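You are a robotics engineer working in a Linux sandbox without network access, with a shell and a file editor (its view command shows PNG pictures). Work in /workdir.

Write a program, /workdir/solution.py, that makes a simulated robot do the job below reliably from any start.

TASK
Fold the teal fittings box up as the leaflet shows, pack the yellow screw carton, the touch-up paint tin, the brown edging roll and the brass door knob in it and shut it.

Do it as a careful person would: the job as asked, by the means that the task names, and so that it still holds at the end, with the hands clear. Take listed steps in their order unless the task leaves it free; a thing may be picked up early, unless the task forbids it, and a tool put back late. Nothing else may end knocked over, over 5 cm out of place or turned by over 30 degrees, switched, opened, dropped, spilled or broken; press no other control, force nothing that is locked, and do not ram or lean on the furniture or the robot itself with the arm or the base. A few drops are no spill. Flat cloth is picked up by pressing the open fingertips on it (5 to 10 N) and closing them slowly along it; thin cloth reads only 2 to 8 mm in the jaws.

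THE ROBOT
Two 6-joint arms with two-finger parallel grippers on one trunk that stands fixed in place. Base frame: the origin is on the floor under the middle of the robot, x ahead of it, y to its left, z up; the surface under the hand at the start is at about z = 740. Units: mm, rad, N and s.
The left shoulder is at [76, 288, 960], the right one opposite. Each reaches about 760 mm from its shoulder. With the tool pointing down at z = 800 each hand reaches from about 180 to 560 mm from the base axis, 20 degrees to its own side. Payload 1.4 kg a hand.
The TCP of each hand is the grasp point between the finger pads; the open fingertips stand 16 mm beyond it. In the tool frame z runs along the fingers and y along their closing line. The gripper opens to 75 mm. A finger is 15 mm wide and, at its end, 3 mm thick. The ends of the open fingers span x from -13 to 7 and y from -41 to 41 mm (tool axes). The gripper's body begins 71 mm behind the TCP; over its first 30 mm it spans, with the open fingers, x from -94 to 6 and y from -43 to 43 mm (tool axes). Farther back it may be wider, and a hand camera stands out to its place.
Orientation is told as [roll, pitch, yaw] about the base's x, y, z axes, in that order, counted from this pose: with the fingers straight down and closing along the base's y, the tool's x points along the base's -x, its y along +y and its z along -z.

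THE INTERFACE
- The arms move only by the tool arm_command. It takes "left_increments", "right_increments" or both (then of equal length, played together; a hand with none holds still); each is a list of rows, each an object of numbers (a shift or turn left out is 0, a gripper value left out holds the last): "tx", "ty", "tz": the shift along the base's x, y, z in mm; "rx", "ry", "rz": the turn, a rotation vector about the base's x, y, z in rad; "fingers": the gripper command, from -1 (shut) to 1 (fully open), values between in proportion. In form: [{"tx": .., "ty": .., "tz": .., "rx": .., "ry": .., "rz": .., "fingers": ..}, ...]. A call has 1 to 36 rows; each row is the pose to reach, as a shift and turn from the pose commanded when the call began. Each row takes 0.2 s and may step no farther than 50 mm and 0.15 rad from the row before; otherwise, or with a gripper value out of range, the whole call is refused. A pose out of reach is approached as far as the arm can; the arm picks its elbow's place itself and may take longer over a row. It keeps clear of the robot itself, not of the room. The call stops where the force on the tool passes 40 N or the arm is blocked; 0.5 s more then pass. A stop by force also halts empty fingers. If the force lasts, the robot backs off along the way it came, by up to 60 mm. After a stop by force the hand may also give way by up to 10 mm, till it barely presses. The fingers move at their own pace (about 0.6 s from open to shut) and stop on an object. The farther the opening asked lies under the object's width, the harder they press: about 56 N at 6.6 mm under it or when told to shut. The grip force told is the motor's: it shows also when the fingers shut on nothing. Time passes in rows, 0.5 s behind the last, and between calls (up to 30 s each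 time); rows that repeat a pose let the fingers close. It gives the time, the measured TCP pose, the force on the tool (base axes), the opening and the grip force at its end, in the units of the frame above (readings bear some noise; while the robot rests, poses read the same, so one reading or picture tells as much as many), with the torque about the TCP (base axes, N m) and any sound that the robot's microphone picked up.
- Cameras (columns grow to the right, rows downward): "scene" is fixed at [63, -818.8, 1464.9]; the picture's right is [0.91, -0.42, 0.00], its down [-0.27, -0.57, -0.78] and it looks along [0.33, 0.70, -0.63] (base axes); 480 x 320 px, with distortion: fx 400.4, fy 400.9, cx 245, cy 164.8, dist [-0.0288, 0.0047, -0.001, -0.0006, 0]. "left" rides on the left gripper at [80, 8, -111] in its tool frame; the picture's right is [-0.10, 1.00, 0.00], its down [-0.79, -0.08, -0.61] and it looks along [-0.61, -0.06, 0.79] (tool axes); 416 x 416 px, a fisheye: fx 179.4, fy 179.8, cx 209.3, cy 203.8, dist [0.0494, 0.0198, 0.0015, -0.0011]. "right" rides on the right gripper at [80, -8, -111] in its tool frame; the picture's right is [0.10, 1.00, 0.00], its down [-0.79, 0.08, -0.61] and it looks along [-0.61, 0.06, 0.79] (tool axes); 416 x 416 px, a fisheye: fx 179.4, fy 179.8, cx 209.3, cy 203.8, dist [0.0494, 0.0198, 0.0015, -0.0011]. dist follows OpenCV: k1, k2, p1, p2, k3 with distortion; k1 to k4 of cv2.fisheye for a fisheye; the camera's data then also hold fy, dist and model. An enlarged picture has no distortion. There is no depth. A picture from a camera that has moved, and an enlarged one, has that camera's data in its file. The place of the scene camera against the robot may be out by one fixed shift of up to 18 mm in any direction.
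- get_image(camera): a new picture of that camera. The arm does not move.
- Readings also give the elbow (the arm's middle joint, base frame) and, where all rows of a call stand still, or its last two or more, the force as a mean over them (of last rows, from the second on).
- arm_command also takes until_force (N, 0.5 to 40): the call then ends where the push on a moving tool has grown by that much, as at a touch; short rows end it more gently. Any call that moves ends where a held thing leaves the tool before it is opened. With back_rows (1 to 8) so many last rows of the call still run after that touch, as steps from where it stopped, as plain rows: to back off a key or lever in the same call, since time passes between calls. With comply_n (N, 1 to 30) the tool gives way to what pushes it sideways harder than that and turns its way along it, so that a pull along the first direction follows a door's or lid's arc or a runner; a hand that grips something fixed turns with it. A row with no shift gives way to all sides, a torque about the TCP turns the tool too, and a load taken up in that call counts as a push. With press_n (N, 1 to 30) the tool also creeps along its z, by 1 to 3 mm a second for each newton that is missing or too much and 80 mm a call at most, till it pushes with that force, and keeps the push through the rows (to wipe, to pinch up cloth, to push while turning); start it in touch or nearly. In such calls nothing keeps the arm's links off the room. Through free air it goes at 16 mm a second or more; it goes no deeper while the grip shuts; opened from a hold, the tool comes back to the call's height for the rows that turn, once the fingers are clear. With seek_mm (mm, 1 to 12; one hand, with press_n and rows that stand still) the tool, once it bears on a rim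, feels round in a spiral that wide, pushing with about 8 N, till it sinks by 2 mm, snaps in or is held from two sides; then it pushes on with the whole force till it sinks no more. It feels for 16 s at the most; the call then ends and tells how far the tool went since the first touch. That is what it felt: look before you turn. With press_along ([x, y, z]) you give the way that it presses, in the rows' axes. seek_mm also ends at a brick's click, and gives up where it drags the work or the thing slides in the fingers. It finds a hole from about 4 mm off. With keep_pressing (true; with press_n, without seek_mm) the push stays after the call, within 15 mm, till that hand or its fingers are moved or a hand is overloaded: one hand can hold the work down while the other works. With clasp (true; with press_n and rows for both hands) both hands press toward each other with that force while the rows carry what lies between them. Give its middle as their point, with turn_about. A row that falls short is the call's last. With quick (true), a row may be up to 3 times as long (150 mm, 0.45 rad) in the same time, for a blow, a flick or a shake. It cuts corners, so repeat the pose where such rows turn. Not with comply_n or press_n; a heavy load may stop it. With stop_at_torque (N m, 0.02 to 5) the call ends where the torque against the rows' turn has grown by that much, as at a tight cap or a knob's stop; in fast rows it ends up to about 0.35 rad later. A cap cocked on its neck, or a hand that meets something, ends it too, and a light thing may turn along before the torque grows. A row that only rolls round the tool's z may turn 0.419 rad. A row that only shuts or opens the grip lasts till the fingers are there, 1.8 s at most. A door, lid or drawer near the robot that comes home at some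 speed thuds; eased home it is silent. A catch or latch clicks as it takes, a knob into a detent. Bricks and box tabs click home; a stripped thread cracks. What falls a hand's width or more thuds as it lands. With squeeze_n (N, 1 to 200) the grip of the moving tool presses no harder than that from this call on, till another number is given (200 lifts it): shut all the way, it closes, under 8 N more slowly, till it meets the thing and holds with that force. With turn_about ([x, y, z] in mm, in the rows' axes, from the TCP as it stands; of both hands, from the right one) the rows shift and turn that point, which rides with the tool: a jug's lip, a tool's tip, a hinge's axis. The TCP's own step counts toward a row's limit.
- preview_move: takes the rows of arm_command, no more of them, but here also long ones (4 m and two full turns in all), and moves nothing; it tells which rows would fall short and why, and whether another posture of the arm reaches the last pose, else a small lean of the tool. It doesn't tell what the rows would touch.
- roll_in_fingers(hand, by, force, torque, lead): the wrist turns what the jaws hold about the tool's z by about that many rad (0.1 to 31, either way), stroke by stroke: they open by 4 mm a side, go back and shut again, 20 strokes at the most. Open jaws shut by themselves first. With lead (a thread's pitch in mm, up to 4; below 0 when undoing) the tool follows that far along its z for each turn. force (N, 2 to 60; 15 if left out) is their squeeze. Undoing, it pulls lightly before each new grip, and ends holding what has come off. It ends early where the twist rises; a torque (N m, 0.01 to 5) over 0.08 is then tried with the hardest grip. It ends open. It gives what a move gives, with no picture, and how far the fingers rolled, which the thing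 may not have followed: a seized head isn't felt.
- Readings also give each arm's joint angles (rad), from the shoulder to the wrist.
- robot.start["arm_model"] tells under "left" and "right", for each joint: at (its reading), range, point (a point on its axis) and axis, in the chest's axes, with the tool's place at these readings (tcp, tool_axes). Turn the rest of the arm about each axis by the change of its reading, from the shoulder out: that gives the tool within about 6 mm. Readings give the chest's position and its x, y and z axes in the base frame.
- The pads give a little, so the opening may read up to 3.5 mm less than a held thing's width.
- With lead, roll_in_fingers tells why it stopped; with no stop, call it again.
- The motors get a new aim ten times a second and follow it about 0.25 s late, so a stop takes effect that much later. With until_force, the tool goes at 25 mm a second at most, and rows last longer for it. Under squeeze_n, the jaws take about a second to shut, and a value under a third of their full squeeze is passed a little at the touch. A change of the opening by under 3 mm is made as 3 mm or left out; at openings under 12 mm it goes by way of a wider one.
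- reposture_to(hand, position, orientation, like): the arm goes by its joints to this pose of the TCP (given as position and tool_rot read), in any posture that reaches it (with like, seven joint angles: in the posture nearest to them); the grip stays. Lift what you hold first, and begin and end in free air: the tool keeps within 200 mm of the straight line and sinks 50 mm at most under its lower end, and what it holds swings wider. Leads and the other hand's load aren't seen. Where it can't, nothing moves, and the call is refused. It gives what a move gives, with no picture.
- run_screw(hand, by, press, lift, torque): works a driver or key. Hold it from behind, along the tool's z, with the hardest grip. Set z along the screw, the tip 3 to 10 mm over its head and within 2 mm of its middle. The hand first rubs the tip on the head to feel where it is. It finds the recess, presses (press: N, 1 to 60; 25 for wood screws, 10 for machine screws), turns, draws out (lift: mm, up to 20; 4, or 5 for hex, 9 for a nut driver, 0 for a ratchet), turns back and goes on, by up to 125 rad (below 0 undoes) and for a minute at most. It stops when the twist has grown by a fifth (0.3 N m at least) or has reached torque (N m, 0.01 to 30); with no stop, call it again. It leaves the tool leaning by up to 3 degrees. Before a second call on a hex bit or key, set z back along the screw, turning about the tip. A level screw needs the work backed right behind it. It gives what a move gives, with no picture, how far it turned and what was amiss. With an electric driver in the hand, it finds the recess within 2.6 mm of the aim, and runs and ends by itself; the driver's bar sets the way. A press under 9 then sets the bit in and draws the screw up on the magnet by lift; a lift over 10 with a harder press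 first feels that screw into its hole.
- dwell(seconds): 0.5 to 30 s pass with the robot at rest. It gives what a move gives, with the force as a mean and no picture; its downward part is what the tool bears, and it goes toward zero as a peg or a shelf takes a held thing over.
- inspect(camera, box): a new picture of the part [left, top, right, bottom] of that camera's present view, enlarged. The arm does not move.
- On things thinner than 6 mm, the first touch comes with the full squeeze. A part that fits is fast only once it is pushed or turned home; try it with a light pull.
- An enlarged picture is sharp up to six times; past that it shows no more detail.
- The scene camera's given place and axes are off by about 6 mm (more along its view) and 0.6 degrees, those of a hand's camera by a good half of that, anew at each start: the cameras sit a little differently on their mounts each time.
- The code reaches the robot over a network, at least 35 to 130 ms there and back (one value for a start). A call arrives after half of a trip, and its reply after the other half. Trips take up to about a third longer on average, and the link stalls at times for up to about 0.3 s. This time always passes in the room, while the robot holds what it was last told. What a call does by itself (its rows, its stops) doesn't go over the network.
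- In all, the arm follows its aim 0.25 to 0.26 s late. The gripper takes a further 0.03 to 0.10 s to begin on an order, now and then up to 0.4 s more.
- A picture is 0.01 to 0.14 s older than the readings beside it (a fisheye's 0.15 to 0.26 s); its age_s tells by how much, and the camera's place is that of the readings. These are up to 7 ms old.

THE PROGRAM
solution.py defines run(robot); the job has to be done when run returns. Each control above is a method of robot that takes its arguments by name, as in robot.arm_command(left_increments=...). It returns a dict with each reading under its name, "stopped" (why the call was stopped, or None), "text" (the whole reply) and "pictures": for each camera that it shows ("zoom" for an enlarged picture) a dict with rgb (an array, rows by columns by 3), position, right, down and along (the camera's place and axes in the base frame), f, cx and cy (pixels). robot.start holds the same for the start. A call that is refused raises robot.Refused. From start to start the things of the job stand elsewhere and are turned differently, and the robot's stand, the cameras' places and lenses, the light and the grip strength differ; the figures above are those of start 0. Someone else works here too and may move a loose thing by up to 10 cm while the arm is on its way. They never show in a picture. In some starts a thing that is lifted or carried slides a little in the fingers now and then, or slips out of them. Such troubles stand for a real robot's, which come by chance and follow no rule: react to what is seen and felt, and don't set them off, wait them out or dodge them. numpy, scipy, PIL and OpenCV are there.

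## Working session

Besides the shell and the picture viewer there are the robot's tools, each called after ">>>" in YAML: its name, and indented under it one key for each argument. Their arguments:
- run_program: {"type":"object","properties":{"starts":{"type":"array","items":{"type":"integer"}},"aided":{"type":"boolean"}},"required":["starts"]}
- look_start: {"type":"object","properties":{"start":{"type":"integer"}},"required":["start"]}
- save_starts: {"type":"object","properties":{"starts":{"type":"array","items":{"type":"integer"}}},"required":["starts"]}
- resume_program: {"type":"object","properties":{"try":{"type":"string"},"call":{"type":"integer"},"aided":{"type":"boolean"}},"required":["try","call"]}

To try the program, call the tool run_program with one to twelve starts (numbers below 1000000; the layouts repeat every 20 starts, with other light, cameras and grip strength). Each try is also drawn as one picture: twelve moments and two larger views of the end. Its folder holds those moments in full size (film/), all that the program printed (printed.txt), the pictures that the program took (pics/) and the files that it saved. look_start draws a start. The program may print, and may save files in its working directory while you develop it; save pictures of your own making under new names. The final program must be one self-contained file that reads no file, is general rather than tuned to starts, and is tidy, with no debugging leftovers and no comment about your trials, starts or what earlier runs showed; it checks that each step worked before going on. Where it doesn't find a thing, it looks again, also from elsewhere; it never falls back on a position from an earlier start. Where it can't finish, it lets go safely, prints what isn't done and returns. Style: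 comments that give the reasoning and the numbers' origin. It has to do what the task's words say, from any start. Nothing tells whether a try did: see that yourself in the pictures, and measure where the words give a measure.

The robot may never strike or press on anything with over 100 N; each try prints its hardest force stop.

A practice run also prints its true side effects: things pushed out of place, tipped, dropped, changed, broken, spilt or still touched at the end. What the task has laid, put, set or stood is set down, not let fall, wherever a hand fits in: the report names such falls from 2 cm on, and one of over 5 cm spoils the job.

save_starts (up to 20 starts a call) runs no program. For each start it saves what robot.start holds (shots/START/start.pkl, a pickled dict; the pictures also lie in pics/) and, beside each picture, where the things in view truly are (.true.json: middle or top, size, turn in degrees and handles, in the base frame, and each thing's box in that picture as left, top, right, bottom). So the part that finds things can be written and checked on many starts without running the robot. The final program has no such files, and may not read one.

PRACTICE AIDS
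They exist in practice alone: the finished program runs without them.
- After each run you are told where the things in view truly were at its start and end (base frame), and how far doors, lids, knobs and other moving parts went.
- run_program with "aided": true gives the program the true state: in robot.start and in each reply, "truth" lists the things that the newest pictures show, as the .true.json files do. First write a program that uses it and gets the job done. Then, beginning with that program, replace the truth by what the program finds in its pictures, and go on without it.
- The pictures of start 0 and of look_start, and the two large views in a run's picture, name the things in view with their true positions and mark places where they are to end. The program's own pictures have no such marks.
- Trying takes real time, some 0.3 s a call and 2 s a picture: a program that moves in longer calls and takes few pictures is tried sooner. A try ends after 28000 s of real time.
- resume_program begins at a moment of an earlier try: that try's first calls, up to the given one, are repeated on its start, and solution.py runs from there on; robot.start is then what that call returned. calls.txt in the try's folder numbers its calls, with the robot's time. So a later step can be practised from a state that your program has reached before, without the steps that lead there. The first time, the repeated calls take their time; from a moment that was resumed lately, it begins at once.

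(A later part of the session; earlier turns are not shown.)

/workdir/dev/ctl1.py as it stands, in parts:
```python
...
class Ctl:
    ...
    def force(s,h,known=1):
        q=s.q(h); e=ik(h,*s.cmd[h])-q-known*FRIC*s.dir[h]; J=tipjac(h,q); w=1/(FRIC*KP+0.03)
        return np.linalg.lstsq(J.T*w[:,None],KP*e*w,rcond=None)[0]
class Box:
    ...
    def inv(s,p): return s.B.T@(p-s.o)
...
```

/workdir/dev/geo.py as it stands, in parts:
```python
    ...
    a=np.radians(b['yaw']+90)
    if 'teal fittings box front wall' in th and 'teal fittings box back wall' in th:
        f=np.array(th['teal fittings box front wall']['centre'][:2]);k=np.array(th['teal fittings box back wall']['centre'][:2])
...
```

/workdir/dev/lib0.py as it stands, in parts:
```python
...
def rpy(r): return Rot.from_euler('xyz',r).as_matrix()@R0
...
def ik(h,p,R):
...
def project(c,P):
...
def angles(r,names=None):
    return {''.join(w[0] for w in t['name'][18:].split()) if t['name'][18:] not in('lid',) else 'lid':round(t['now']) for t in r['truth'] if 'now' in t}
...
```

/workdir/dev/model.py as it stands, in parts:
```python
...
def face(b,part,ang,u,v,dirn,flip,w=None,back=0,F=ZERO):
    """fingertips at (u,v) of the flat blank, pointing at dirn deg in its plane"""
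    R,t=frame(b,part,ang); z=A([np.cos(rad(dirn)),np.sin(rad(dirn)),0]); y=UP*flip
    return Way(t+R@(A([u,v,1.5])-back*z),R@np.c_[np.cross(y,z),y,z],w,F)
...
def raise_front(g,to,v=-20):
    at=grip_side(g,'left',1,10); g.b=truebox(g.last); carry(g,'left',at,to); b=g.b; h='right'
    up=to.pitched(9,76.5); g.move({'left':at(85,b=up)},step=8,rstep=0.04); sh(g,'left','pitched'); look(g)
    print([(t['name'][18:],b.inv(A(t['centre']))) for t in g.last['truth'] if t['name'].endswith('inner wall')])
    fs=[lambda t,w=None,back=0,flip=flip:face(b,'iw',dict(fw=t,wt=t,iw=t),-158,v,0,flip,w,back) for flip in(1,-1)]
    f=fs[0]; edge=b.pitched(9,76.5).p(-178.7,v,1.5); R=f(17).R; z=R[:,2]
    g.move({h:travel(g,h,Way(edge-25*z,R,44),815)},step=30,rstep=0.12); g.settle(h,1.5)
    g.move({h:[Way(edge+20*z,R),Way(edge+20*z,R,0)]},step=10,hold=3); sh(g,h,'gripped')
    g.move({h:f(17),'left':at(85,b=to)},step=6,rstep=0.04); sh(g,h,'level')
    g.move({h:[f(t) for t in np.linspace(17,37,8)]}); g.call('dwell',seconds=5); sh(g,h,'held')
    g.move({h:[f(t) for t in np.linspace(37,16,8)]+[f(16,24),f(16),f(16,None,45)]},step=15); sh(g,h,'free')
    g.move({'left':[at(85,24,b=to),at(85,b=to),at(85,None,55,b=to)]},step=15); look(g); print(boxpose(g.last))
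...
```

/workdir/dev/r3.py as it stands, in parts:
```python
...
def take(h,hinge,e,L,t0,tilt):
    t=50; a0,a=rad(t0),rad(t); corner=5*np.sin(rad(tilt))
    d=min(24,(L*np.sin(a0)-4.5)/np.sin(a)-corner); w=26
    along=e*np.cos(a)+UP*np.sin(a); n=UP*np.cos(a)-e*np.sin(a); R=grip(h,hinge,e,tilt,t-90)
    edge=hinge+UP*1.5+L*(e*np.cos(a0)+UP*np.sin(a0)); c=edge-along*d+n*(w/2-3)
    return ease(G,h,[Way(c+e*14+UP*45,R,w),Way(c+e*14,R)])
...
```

View /workdir/dev/a.png

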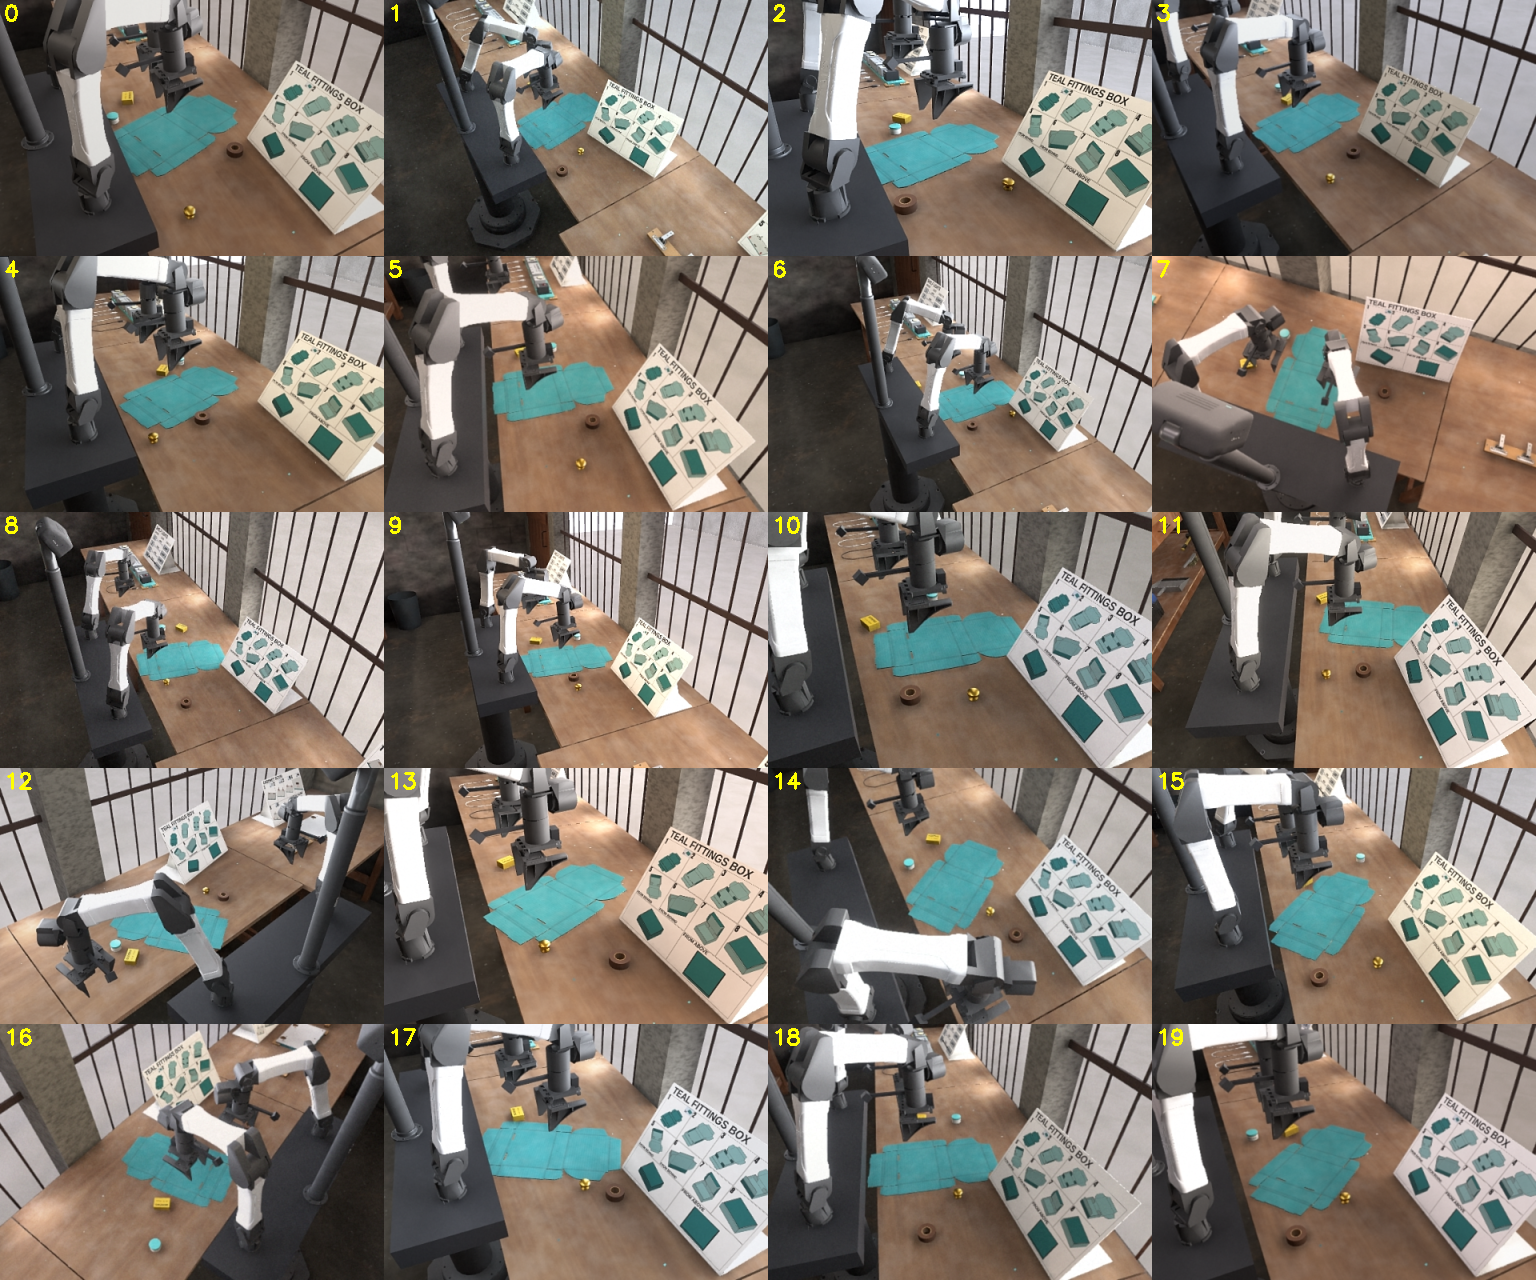

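```bash
cd /workdir; for r in 023 025 029 032 036 038; do echo $r $(ls runs/${r}_start10/pics/*.png | xargs -n1 basename | tr '\n' ' '); done; python3 - <<'E'
import glob,cv2,numpy as np
fs=[]
for r in('023','025','032','036'):
    f=[x for x in sorted(glob.glob(f'runs/{r}_start10/pics/*.png')) if ('left' in x or 'right' in x)]
    fs+=f[-2:]
ims=[cv2.imread(f) for f in fs]
cv2.imwrite('dev/a.png',np.vstack([np.hstack(ims[i:i+4]) for i in range(0,8,4)]))
print(fs)
E
```

```text
023 118_scene.png
025 173_scene.png 183_scene.png 185_scene.png 197_scene.png 203_scene.png 204_zoom.png 207_zoom.png 210_zoom.png
029 199_scene.png 200_scene.png 224_scene.png 225_zoom.png 228_zoom.png
032 263_scene.png 318_scene.png 319_left.png 320_right.png
036 362_scene.png 416_scene.png 418_scene.png 419_scene.png 420_zoom.png
038 435_scene.png 442_scene.png 443_zoom.png 449_scene.png 451_scene.png 453_left.pngTraceback (most recent call last):
  File "<stdin>", line 7, in <module>
    return _nx.concatenate(arrs, 1, dtype=dtype, casting=casting)
           ~~~~~~~~~~~~~~~^^^^^^^^^^^^^^^^^^^^^^^^^^^^^^^^^^^^^^^
ValueError: need at least one array to concatenate
```

View /workdir/dev/a.png

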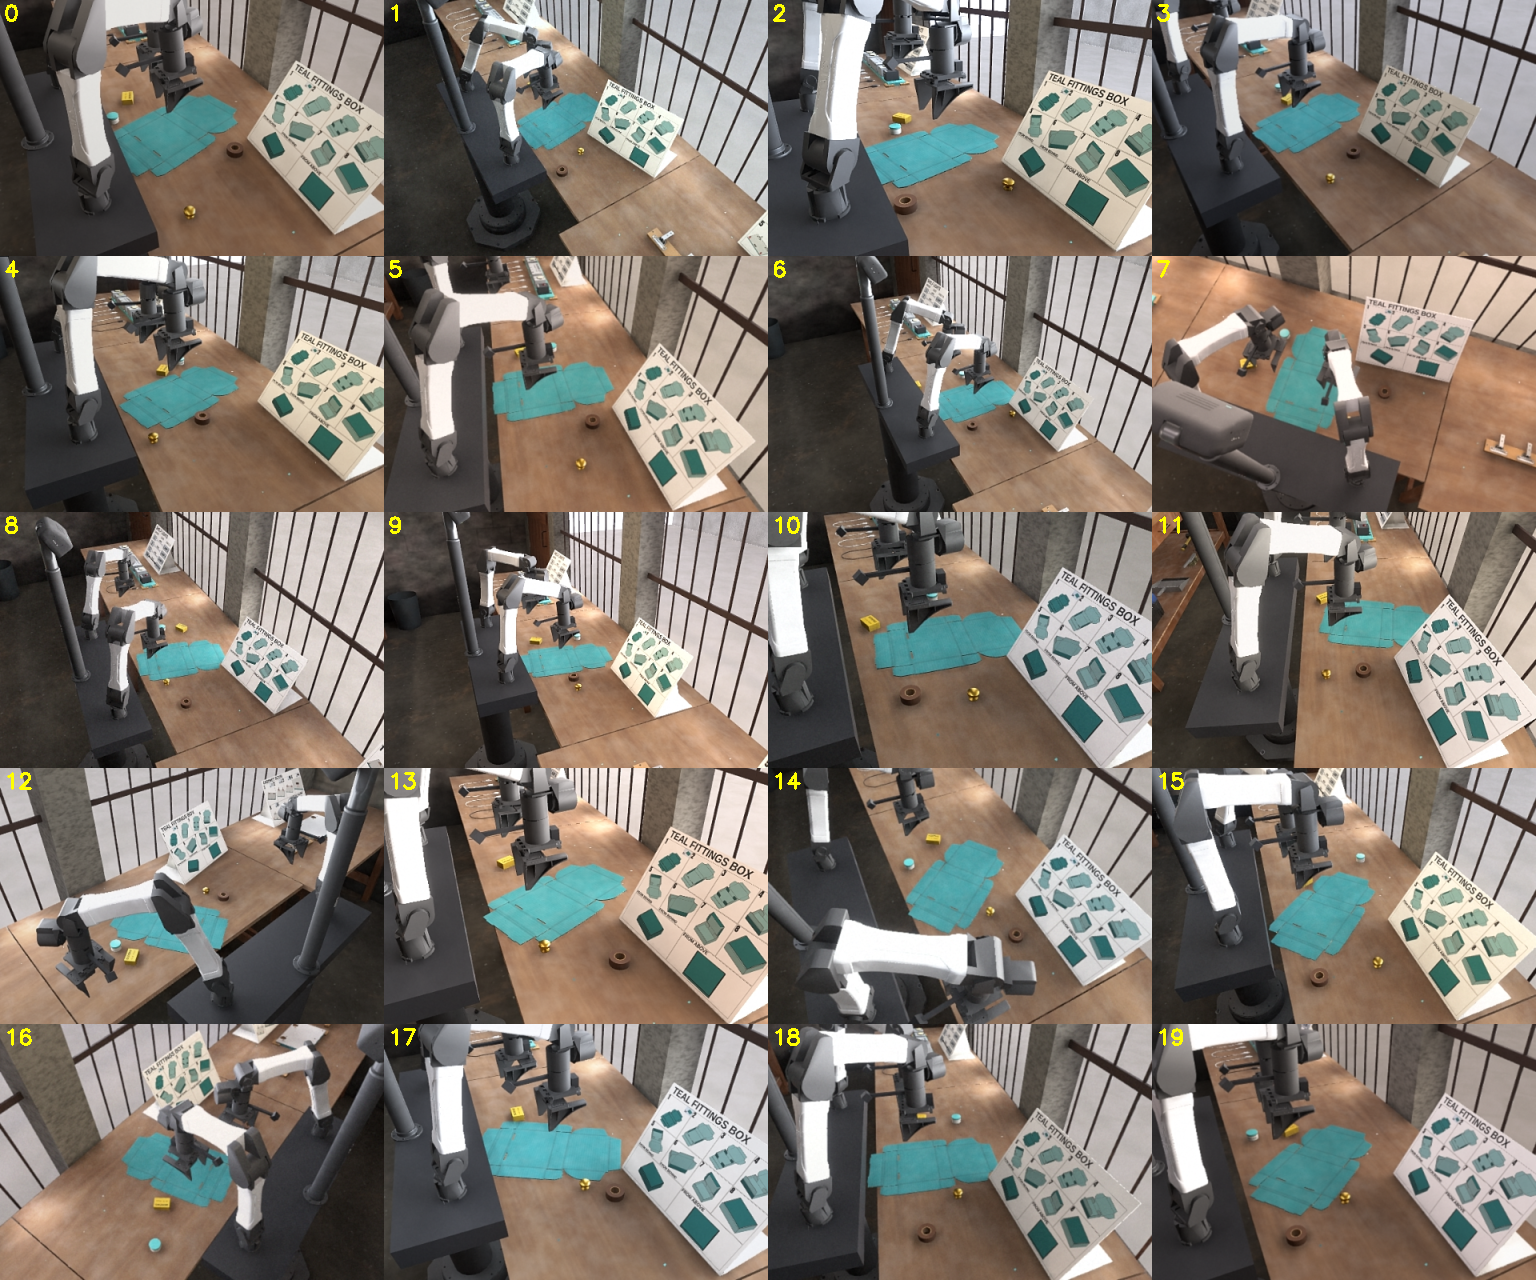

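```bash
cd /workdir; python3 - <<'E'
import glob,cv2,numpy as np
P='runs/%s_start10/pics/%s.png'
a=[cv2.imread(P%x) for x in(('032','319_left'),('032','320_right'),('038','453_left'))]
b=[cv2.imread(P%x) for x in(('025','204_zoom'),('029','228_zoom'),('036','420_zoom'))]
b=[cv2.resize(x,(416,277),interpolation=cv2.INTER_AREA) for x in b]
cv2.imwrite('dev/b.png',np.vstack([np.hstack(a),np.hstack(b)]))
E
cat runs/025_start10/pics/204_zoom.json; cat runs/032_start10/pics/319_left.json
```

```text
{"position": [211.1, -868.2, 1363.8], "right": [0.9244, -0.3814, 0.0], "down": [-0.2235, -0.5417, -0.8103], "along": [0.309, 0.7491, -0.586], "f": 1127.8, "cx": 422.6, "cy": 195.7, "age_s": 0.039}{"position": [207.2, 457.3, 976.9], "right": [-0.4961, 0.867, 0.0471], "down": [0.6993, 0.3668, 0.6136], "along": [0.5147, 0.3374, -0.7882], "f": 179.4, "cx": 209.3, "cy": 203.8, "fy": 179.8, "dist": [0.0494, 0.0198, 0.0015, -0.0011], "model": "fisheye", "age_s": 0.181}
```

View /workdir/dev/b.png

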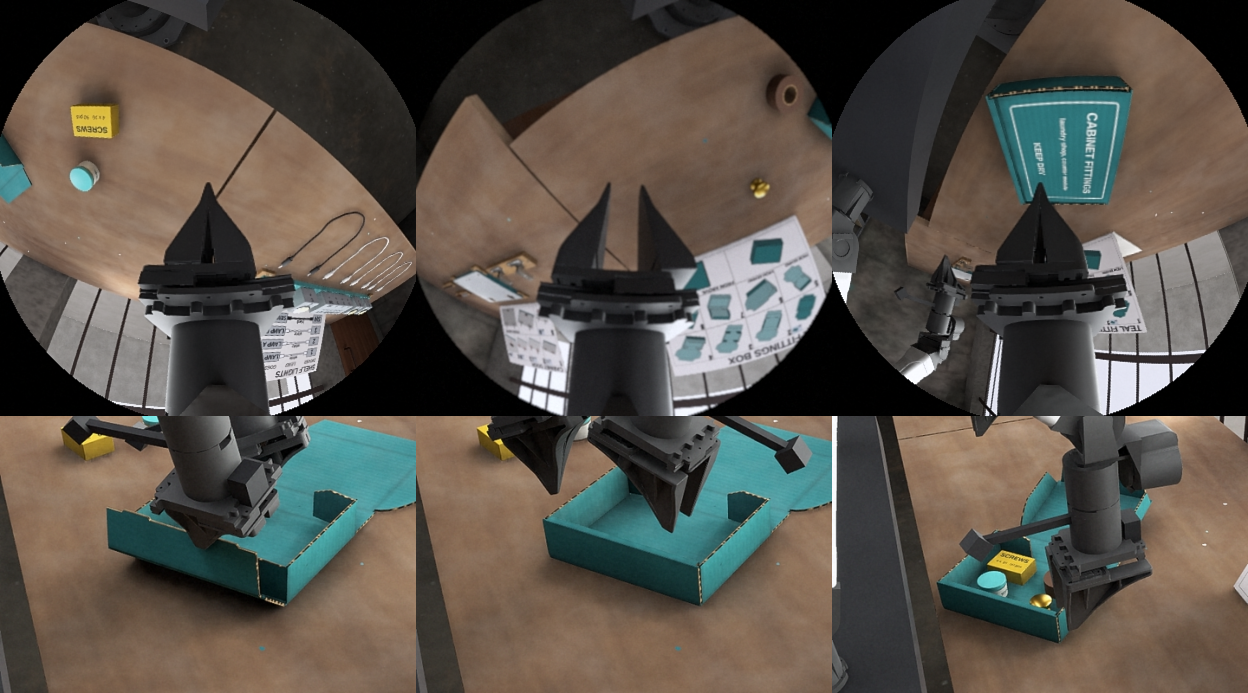

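```bash
cd /workdir; python3 - <<'E'
import sys;sys.path.insert(0,'dev')
from lib0 import *
ims=[]
for s in(0,3,7,12):
  for h in('left','right'):
    st=pickle.load(open(f'shots/{s}/start.pkl','rb')); c=st['pictures'][h]
    im=cv2.resize(c['rgb'][160:260,130:290,::-1],None,fx=4,fy=4,interpolation=cv2.INTER_CUBIC)
    im=np.clip(im*1.5,0,255).astype(np.uint8)
    p,R=np.array(st[h+'_position']),rpy(st[h+'_tool_rot'])
    for m in(1,-1):
        for P in([5,37.5,16],[5,40.5,16],[-6,37.5,16],[5,44.5,-12],[5,37.5,-12],[-34,37.5,-12]):
            x=(project(c,p+R@(np.array(P)*[1,m,1]))-[130,160]+.5)*4-.5
            cv2.circle(im,tuple(int(v) for v in x),2,(0,0,255),-1)
    ims.append(im)
cv2.imwrite('dev/b.png',np.vstack([np.hstack(ims[i:i+2]) for i in range(0,6,2)]))
E
```

```text
(no output)
```

View /workdir/dev/b.png

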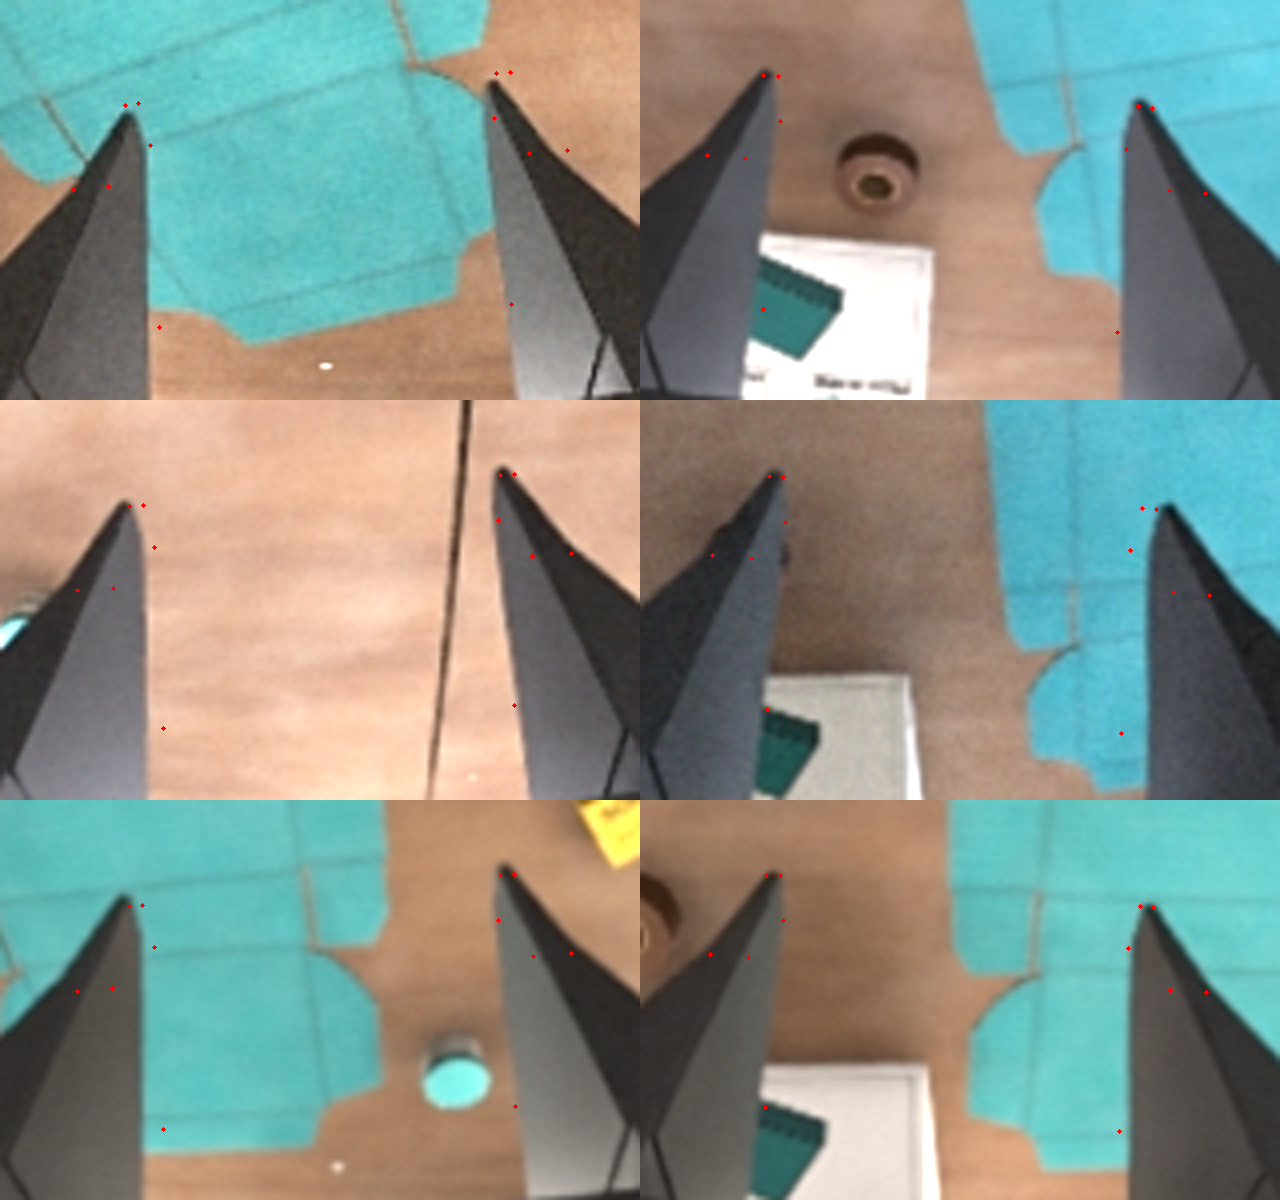

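```bash
mkdir -p /workdir/src && cd /workdir/src && cat > p1_base.py <<'E'
"""Fold a mailer box from its flat blank, pack four things in it and shut it.

The arms are soft and read their pose a few degrees wrong, so one Kalman filter
tracks the box, each of its creases and the errors of the arms and cameras from
the card's edges in the pictures.  Every move is written in the box's own frame;
a clearance test picks the hand and the lean for it, or has the box moved first.
Every step is looked at afterwards and done again if it did not take.

Units: mm, N, s and degrees (joints: rad).  Poses are 4 x 4 matrices; a hand's
pose is that of the point between its fingertips.
"""
import itertools
from collections import namedtuple

import cv2
import numpy as np
from scipy.ndimage import distance_transform_edt, gaussian_filter1d, map_coordinates
from scipy.spatial.transform import Rotation

TABLE = 740.0
LEFT, RIGHT = 1, -1
SIDE_NAME = {LEFT: 'left', RIGHT: 'right'}


class Trouble(Exception):
    """A step went wrong; back off, look again and have another go."""


class GiveUp(Exception):
    """A step keeps going wrong."""


# ---------------------------------------------------------------- geometry

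def rot(axis, degrees):
    """Turn about x, y or z (axis 0, 1, 2); an array of angles gives a stack."""
    angle = np.radians(degrees)
    pose = np.zeros(np.shape(angle) + (4, 4)) + np.eye(4)
    i, j = (axis + 1) % 3, (axis + 2) % 3
    pose[..., i, i] = pose[..., j, j] = np.cos(angle)
    pose[..., j, i] = np.sin(angle)
    pose[..., i, j] = -np.sin(angle)
    return pose


def shift(x, y, z):
    offset = np.stack(np.broadcast_arrays(x, y, z), -1)
    pose = np.zeros(offset.shape[:-1] + (4, 4)) + np.eye(4)
    pose[..., :3, 3] = offset
    return pose


def make_pose(rotation, position):
    pose = shift(*position)
    pose[:3, :3] = rotation
    return pose


def apply(pose, points):
    """Points (n, 3) through a pose, or through each of a stack of poses."""
    return np.asarray(points, float) @ np.swapaxes(pose[..., :3, :3], -1, -2) + (
        pose[..., None, :3, 3] if np.ndim(points) > 1 else pose[..., :3, 3])


def norm(vectors):
    return np.linalg.norm(vectors, axis=-1)


def unit(vectors):
    return vectors / (norm(vectors)[..., None] + 1e-9)


def difference(start, end):
    """Shift and rotation vector, both in the base's axes, from one pose to another."""
    return end[:3, 3] - start[:3, 3], Rotation.from_matrix(end[:3, :3] @ start[:3, :3].T).as_rotvec()


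def blend(start, end, part):
    slide, turn = difference(start, end)
    return make_pose(Rotation.from_rotvec(turn * part).as_matrix() @ start[:3, :3], start[:3, 3] + slide * part)


def sweep(start, end, step):
    return np.linspace(start, end, int(abs(end - start) / step) + 2)


def sind(degrees):
    return np.sin(np.radians(degrees))


def cosd(degrees):
    return np.cos(np.radians(degrees))


DOWN = rot(1, 180)
TIP = shift(0, 0, 16)                       # the fingertips, from the TCP
TCP = np.linalg.inv(TIP)


def pointing(heading=0, tilt=0, roll=0):
    """Fingers down, their sloped edge facing the heading and the camera behind.

    The tips lean toward the heading by tilt and to its left by roll."""
    return rot(2, heading) @ rot(0, roll) @ rot(1, -np.asarray(tilt)) @ DOWN


E
cat > p2_arm.py <<'E'
# ---------------------------------------------------------------- the arms

# The arm's model (robot.start["arm_model"]) as links and axes, from the foot out.
LINKS = [shift(60, 0, 960), shift(20, 0, 0), shift(0, 0, 264) @ rot(1, -90),
         shift(245, 0, 60) @ rot(1, 90), shift(0, 0, -74), np.eye(4)]
FLANGE = shift(-44, 0, -166.3) @ DOWN @ TIP
AXES = [2, 1, 1, 1, 0, 2]
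FOOT = 300
JOINT_LOW = np.array([-2.58, -1.53, 0.04, -4.67, -1.53, -2.05])
JOINT_HIGH = np.array([2.58, 2.05, 3.05, -1.61, 1.53, 2.05])
# Measured on the arm: how far each joint trails its command through friction (rad),
# how stiff it is (N m / rad), and the rough masses (kg) that sag the links.
FRICTION = np.array([3.8, 16, 9.5, 11.5, 9.5, 8]) / 1000
STIFFNESS = np.array([80, 80, 80, 20, 10, 10])
MASSES = np.array([1.24, 0.85, 0.46, 0.35, 0.7])
NO_PUSH = (0, 0, 0)

# A way-point: the pose, the opening (None keeps it, 0 grips) and the force to exert.
Way = namedtuple('Way', 'pose gap push', defaults=(None, NO_PUSH))


def chain(side, joints):
    """Fingertip pose, and a point on and the direction of each joint's axis."""
    pose, points, axes = shift(0, FOOT * side, 0), [], []
    for i, (link, axis) in enumerate(zip(LINKS, AXES)):
        pose = pose @ link @ rot(axis, np.degrees(joints[..., i]))
        points.append(pose[..., :3, 3])
        axes.append(pose[..., :3, axis])
    return pose @ FLANGE, np.stack(points, -2), np.stack(axes, -2)


def solve(side, pose):
    """Joint angles for fingertip poses, elbow up; out of reach the elbow passes its limit."""
    wrist = pose @ np.linalg.inv(FLANGE)
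    x, y, z = np.moveaxis(wrist[..., :3, 3] - [60, FOOT * side, 960], -1, 0)
    swing = np.arctan2(y, x)
    local = rot(2, -np.degrees(swing)) @ wrist
    pitch = np.arctan2(local[..., 0, 2], local[..., 2, 2])
    roll = np.arcsin(np.clip(-local[..., 1, 2], -1, 1))
    spin = np.arctan2(local[..., 1, 0], local[..., 1, 1])
    x, z = np.hypot(x, y) - 20 + 74 * np.sin(pitch), z + 74 * np.cos(pitch)
    upper, fore, span = 264, np.hypot(245, 60), np.hypot(x, z)
    cosine = (upper ** 2 + span ** 2 - fore ** 2) / (2 * upper * span)
    shoulder = np.arctan2(x, z) - np.arccos(np.clip(cosine, -1, 1))
    elbow = np.arctan2(x - upper * np.sin(shoulder), z - upper * np.cos(shoulder)) - shoulder + np.arctan2(60, 245)
    too_far = np.maximum(span - upper - fore, 0)
    return np.stack([swing, shoulder, elbow + np.sign(too_far) * (3 + too_far / 100),
                     pitch - shoulder - elbow, roll, spin], -1)


def sag_torques(side, joints):
    """What the arm's own weight puts on each joint (N m)."""
    tip, points, axes = chain(side, joints)
    centres = np.array([points[1:3].mean(0), points[2:4].mean(0), points[3:5].mean(0), points[4],
                        apply(tip, [-44, 0, -116])])
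    return np.array([np.cross(centres[max(j - 1, 0):] - points[j], [0, 0, -9.81]) @ axes[j] @ MASSES[max(j - 1, 0):]
                     for j in range(6)]) / 1000


class Arm:
    """One arm.  Its joints truly stand at their reading plus an error that Eyes estimates."""

    def __init__(self, side):
        self.side, self.name = side, SIDE_NAME[side]
        self.errors = np.zeros(21)          # see error_terms
        self.gap = 75.0
        self.push = np.zeros(3)
        self.sense = np.zeros(6)            # which way each joint last turned, -1 to 1
        self.bias = np.zeros(6)             # what settling has added to the commands
        self.in_step = False                # whether the commanded pose is known exactly
        self.joints = self.wanted = self.command = self.width = None

    def read(self, reply):
        rotation = Rotation.from_euler('xyz', reply[self.name + '_tool_rot']).as_matrix()
        self.joints = solve(self.side, make_pose(rotation, reply[self.name + '_position']) @ DOWN @ TIP)
        self.width = reply[self.name + '_gripper_width']

    def restart(self):
        """After a stop the robot goes on from about where it stands."""
        self.wanted, self.command = self.joints, chain(self.side, self.joints)[0]
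        self.push, self.bias, self.in_step = np.zeros(3), np.zeros(6), False

    def error_terms(self, joints):
        """Joint errors per unit of: 6 offsets, 6 backlashes, 3 flexes and 6 leftovers at this pose."""
        return np.hstack([np.eye(6), np.diag(self.sense), np.diag(sag_torques(self.side, joints))[:, 2:5], np.eye(6)])

    def true_joints(self, joints):
        return joints + self.error_terms(joints) @ self.errors

    def tip(self):
        return chain(self.side, self.true_joints(self.joints))[0]

    def aim(self):
        return chain(self.side, self.true_joints(self.wanted))[0]

    def lag(self):
        return self.tip()[:3, 3] - self.aim()[:3, 3]

    def steer(self, pose, push):
        """The pose to command so that the fingertips come to this one and exert this force."""
        true = solve(self.side, pose)
        if min((true - JOINT_LOW).min(), (JOINT_HIGH - true).min()) < -0.1:
            raise Trouble(f'the {self.name} hand cannot reach there')
        joints = true - self.error_terms(true) @ self.errors
        self.sense = np.clip(self.sense + (joints - self.wanted) / 0.0015, -1, 1)
        self.wanted = joints
        tip, points, axes = chain(self.side, joints)
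        torque = np.cross(axes, tip[:3, 3] - points) @ push / 1000
        command = joints + FRICTION * self.sense + self.bias + torque / STIFFNESS
        return chain(self.side, np.clip(command, JOINT_LOW, JOINT_HIGH))[0]


class Motion:
    """Turns way-points into the robot's rows."""

    def __init__(self, robot):
        self.robot = robot
        self.arms = {side: Arm(side) for side in (LEFT, RIGHT)}
        self.clicks = 0
        self.note(robot.start)
        for arm in self.arms.values():
            arm.restart()
            arm.gap = arm.width

    def note(self, reply):
        for arm in self.arms.values():
            arm.read(reply)
        self.clicks += reply['text'].count('click')

    def call(self, name, **arguments):
        try:
            reply = getattr(self.robot, name)(**arguments)
        except self.robot.Refused as refusal:
            raise Trouble(f'{name} was refused: {refusal}') from None
        if 'left_position' in reply:
            self.note(reply)
        return reply

    def get_in_step(self, arm):
        """Rows count from the commanded pose, which only reposture_to sets outright."""
        tcp = chain(arm.side, arm.wanted)[0] @ TCP @ DOWN
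        self.call('reposture_to', hand=arm.name, position=tcp[:3, 3].tolist(),
                  orientation=Rotation.from_matrix(tcp[:3, :3]).as_euler('xyz').tolist())
        arm.command, arm.in_step = chain(arm.side, arm.wanted)[0], True

    def move(self, plan, step=25, turn=6, hold=0, squeeze=None):
        """Run the way-points of one or both arms, in rows of at most step mm, turn degrees and 4 N."""
        plan = {arm: [ways] if isinstance(ways, Way) else ways for arm, ways in plan.items()}
        last = {arm: arm.aim() for arm in plan}
        rows = []
        for i in range(max(map(len, plan.values()))):
            goals = {arm: ways[min(i, len(ways) - 1)] for arm, ways in plan.items()}
            count = 1
            for arm, way in goals.items():
                slide, twist = difference(last[arm], way.pose)
                count = max(count, norm(slide) / step, np.degrees(norm(twist)) / turn, norm(way.push - arm.push) / 4)
            count = int(np.ceil(count - 1e-6))
            for left in range(count, 0, -1):
                row = {}
                for arm, way in goals.items():
                    last[arm] = blend(last[arm], way.pose, 1 / left)
                    arm.push = arm.push + (way.push - arm.push) / left
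                    if way.gap is not None:
                        arm.gap = way.gap and arm.gap + (way.gap - arm.gap) / left
                    row[arm] = arm.steer(last[arm], arm.push), None if way.gap is None else arm.gap
                rows.append(row)
        self.send(rows + rows[-1:] * hold, squeeze)

    def send(self, rows, squeeze=None):
        # Friction and force terms lengthen some rows; split those that near the robot's limits.
        queue, last = [], {arm: arm.command for arm in rows[0]}
        for row in rows:
            steps = [difference(last[arm] @ TCP, pose @ TCP) for arm, (pose, _) in row.items()]
            count = 1 + int(max(max(norm(slide) / 46, norm(twist) / 0.14) for slide, twist in steps))
            queue += [{arm: (blend(last[arm], pose, (k + 1) / count), gap) for arm, (pose, gap) in row.items()}
                      for k in range(count)]
            last = {arm: pose for arm, (pose, _) in row.items()}
        for first in range(0, len(queue), 36):
            arguments = {} if squeeze is None else {'squeeze_n': squeeze}
            for arm in last:
                increments = arguments[arm.name + '_increments'] = []
                for row in queue[first:first + 36]:
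                    pose, gap = row[arm]
                    values = np.concatenate(difference(arm.command @ TCP, pose @ TCP)).tolist()
                    increments.append(dict(zip(('tx', 'ty', 'tz', 'rx', 'ry', 'rz'), values)))
                    if gap is not None:
                        increments[-1]['fingers'] = float(np.clip(gap / 37.5 - 1, -1, 1))
                arm.command = pose
            reply = self.call('arm_command', **arguments)
            if reply['stopped'] or 'out of reach' in reply['text']:
                raise Trouble(reply['stopped'] or 'a pose was out of reach')

    def settle(self, arm, within=1.2):
        """Creep up on the aim by what the readings say is missing."""
        for _ in range(3):
            if norm(arm.lag()) < within:
                return
            missing = arm.wanted - arm.joints
            missing[abs(missing) < 0.001] = 0
            sense = np.where(missing, np.sign(missing), arm.sense)
            command = solve(arm.side, arm.command) + missing + 0.85 * FRICTION * (sense - arm.sense)
            arm.sense, arm.bias = sense, np.clip(command - arm.wanted - FRICTION * sense, -0.02, 0.02)
            self.send([{arm: (chain(arm.side, command)[0], None)}])


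E
cat > p3_box.py <<'E'
# ---------------------------------------------------------------- the box

CARD = 3.0
WALL_TOP = 51.1                             # height of the folded walls

# The flat blank as measured: u runs from the middle of the base toward the lid, v to the left.
# A panel hangs on its parent by a crease through a point, and points away from it in a direction.
Panel = namedtuple('Panel', 'parent hinge length outline')


def make_panel(parent, crease, direction, length, outline):
    hinge = shift(*crease, CARD / 2) @ rot(2, direction - 90)   # x along the crease, y outward
    return Panel(parent, hinge, length, np.array(outline, float))


def both_halves(half):
    return half + [(u, -v) for u, v in reversed(half)]


PANELS = {
    'base': make_panel(None, (0, 0), 0, 0, both_halves([(-76.5, 96.5), (76.5, 96.5)])),
    'front wall': make_panel('base', (-76.5, 0), 180, 48.1, both_halves([(-124.6, 98), (-76.5, 98)])),
    'wall top': make_panel('front wall', (-124.6, 0), 180, 6.6, both_halves([(-131.2, 95), (-124.6, 95)])),
    'inner wall': make_panel('wall top', (-131.2, 0), 180, 47.5, both_halves(
        [(-178.7, 37), (-181.3, 38), (-181.3, 70), (-178.7, 71), (-178.7, 91.2), (-131.2, 93.5)])),
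    'back wall': make_panel('base', (76.5, 0), 0, 48.1, both_halves([(76.5, 98), (124.6, 98)])),
    'lid': make_panel('back wall', (124.6, 0), 0, 143.4, both_halves([(124.6, 92), (268, 92)])),
    'flap': make_panel('lid', (268, 0), 0, 38, both_halves([(268, 88), (306, 76)])),
}
for _side, _name in SIDE_NAME.items():
    for _part, _parent, _crease, _direction, _length, _outline in (
            ('side', 'base', (0, 96.5), 90, 48, [(-73.2, 96.5), (-73.2, 144.6), (73.2, 144.6), (73.2, 96.5)]),
            ('front ear', _name + ' side', (-73.2, 122), 180, 60,
             [(-73.2, 99.5), (-133.9, 99.5), (-133.9, 133), (-116, 142.8), (-73.2, 142.8)]),
            ('back ear', _name + ' side', (73.2, 122), 0, 54,
             [(73.2, 99.5), (127.2, 100), (127.2, 132.5), (108, 142.8), (73.2, 142.8)]),
            ('wing', 'lid', (205, 92), 90, 40,
             [(130, 92), (132.3, 99.5), (140.4, 111.5), (155.3, 123.4), (173, 131.7), (244, 132.3), (259.5, 92)])):
        PANELS[f'{_name} {_part}'] = make_panel(_parent, (_crease[0], _crease[1] * _side), _direction * _side,
                                                _length, np.array(_outline) * [1, _side])
PARTS = list(PANELS)
CREASES = PARTS[1:]


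def lineage(part):
    """The part and the panels that it hangs on, down to the base."""
    return [part] + lineage(PANELS[part].parent) if part else []


def sample_blank():
    """A map of the panels at 1 mm, and points along their edges: place, outward normal, panel, cut or crease."""
    labels = np.full((320, 520), -1, np.int16)
    for i, panel in enumerate(PANELS.values()):
        cv2.fillPoly(labels, [np.round((panel.outline + MAP_ORIGIN) * 8).astype(np.int32)], i, shift=3)
    places, normals, owners, cut = [], [], [], []
    for i, (part, panel) in enumerate(PANELS.items()):
        hinges = [p.hinge for name, p in PANELS.items() if p.parent and part in (name, p.parent)]
        for a, b in zip(panel.outline, np.roll(panel.outline, -1, 0)):
            length = norm(b - a)
            normal = unit(b - a) @ [[0, 1], [-1, 0]]
            if cv2.pointPolygonTest(panel.outline.astype(np.float32), ((a + b) / 2 + normal / 2).tolist(), False) > 0:
                normal = -normal
            folded = any(abs((np.array([a, b]) - h[:2, 3]) @ h[:2, 1]).max() < 0.1 for h in hinges)
            for along in sweep(3, length - 3, 8) if length > 9 else ():
                places.append([*(a + (b - a) * along / length), CARD / 2])
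                normals.append([*normal, 0])
                owners.append(i)
                cut.append(not folded)
    return labels, np.array(places), np.array(normals), np.array(owners), np.array(cut)


MAP_ORIGIN = np.array([200, 160])
LABELS, EDGE_PLACE, EDGE_NORMAL, EDGE_OWNER, EDGE_CUT = sample_blank()
# CARRIES[i, j]: crease j moves panel i.
CARRIES = np.array([[crease in lineage(part) for crease in CREASES] for part in PARTS])


def panel_frame(part, angles):
    """Takes a panel's points on the flat blank to their place in the box's frame."""
    panel = PANELS[part]
    if not panel.parent:
        return np.eye(4)
    return panel_frame(panel.parent, angles) @ panel.hinge @ rot(0, angles[part]) @ np.linalg.inv(panel.hinge)


def crease_frame(part, angles):
    """On the part's crease: x along it, y where the part would lie flat, z its parent's inner face."""
    return panel_frame(PANELS[part].parent, angles) @ PANELS[part].hinge


def table_pose(x, y, yaw):
    return shift(x, y, TABLE) @ rot(2, yaw)


class Shape:
    """The box at one place (x, y, yaw) with its creases at given angles."""

    def __init__(self, place, angles):
        self.place, self.angles = np.array(place), dict(angles)
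        self.pose = table_pose(*place)
        self.frames = np.array([self.pose @ panel_frame(part, angles) for part in PARTS])

    def edges(self):
        frames = self.frames[EDGE_OWNER]
        return np.einsum('nij,nj->ni', frames[:, :3, :3], EDGE_PLACE) + frames[:, :3, 3]

    def points(self):
        """Points all over the card, for clearance tests."""
        rows, columns = np.nonzero(LABELS[::16, ::16] >= 0)
        flat = np.c_[np.c_[columns, rows] * 16 - MAP_ORIGIN, np.full(len(rows), CARD / 2), np.ones(len(rows))]
        inner = np.einsum('nij,nj->ni', self.frames[LABELS[rows * 16, columns * 16]], flat)[:, :3]
        return np.vstack([inner, self.edges()])

    def depth(self, eye, rays, parts=PARTS):
        """How many of its own lengths each ray runs before it meets the card (inf if never)."""
        nearest = np.full(len(rays), np.inf)
        for i in map(PARTS.index, parts):
            frame = self.frames[i]
            start, way = (eye - frame[:3, 3]) @ frame[:3, :3], rays @ frame[:3, :3]
            run = (CARD / 2 - start[2]) / np.where(abs(way[:, 2]) > 1e-9, way[:, 2], 1e-9)
            column, row = (np.clip(start[k] + run * way[:, k] + MAP_ORIGIN[k] + 0.5, 0, LABELS.shape[1 - k] - 1)
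                           .astype(int) for k in (0, 1))
            nearest = np.where((run > 0) & (LABELS[row, column] == i), np.minimum(nearest, run), nearest)
        return nearest


E
cd /workdir; cat > dev/load.py <<'E'
import glob,pickle,json,sys,os,time
for _f in sorted(glob.glob('/workdir/src/p*.py')): exec(compile(open(_f).read(),_f,'exec'))
np.set_printoptions(precision=1,suppress=True,linewidth=200)
E
python3 - <<'E'
exec(open('dev/load.py').read())
import sys; sys.path.insert(0,'dev'); import lib0
st=pickle.load(open('shots/3/start.pkl','rb'))
for s in(1,-1):
    a=Arm(s); a.read(st); print(np.round(a.joints,3).tolist(),st[a.name+'_joint angles'], (a.tip()@TCP)[:3,3],st[a.name+'_position'])
    T=shift(430,80*s,780)@pointing(30,20,-25); q=solve(s,T); print(np.abs(chain(s,q)[0]-T).max(),np.round(q,3).tolist(),np.round(lib0.ik(a.name,(T@TCP)[:3,3],T[:3,:3]),3).tolist(),sag_torques(s,q))
print(len(EDGE_PLACE),EDGE_CUT.sum(),len(Shape((400,0,0),dict.fromkeys(CREASES,0)).points()))
E
```

```text
[0.396, 0.112, 1.825, -1.934, 0.003, -0.389] [-0.396, 0.112, 0.0, 1.826, 1.208, 1.573, -0.389] [291.8 415.5 950.4] [291.8, 415.5, 950.4]
1.4210854715202004e-14 [-0.479, 0.472, 2.151, -3.17, 0.075, 1.06] [0.479, 0.472, 2.151, -0.029, 1.645, 1.06] [ 0.   7.5  4.   0.7 -0.   0. ]
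[0.166, 0.075, 1.661, -1.747, 0.012, -0.163] [0.166, 0.075, 0.0, 1.662, 1.393, 1.559, 0.162] [ 305.6 -249.5 1001.5] [305.6, -249.5, 1001.5]
1.1368683772161603e-13 [0.727, 0.695, 1.719, -2.705, -0.476, -0.054] [0.727, 0.695, 1.719, 0.437, 2.046, 0.054] [ 0.   9.3  4.3  0.4  0.2 -0. ]
771 274 1255
```

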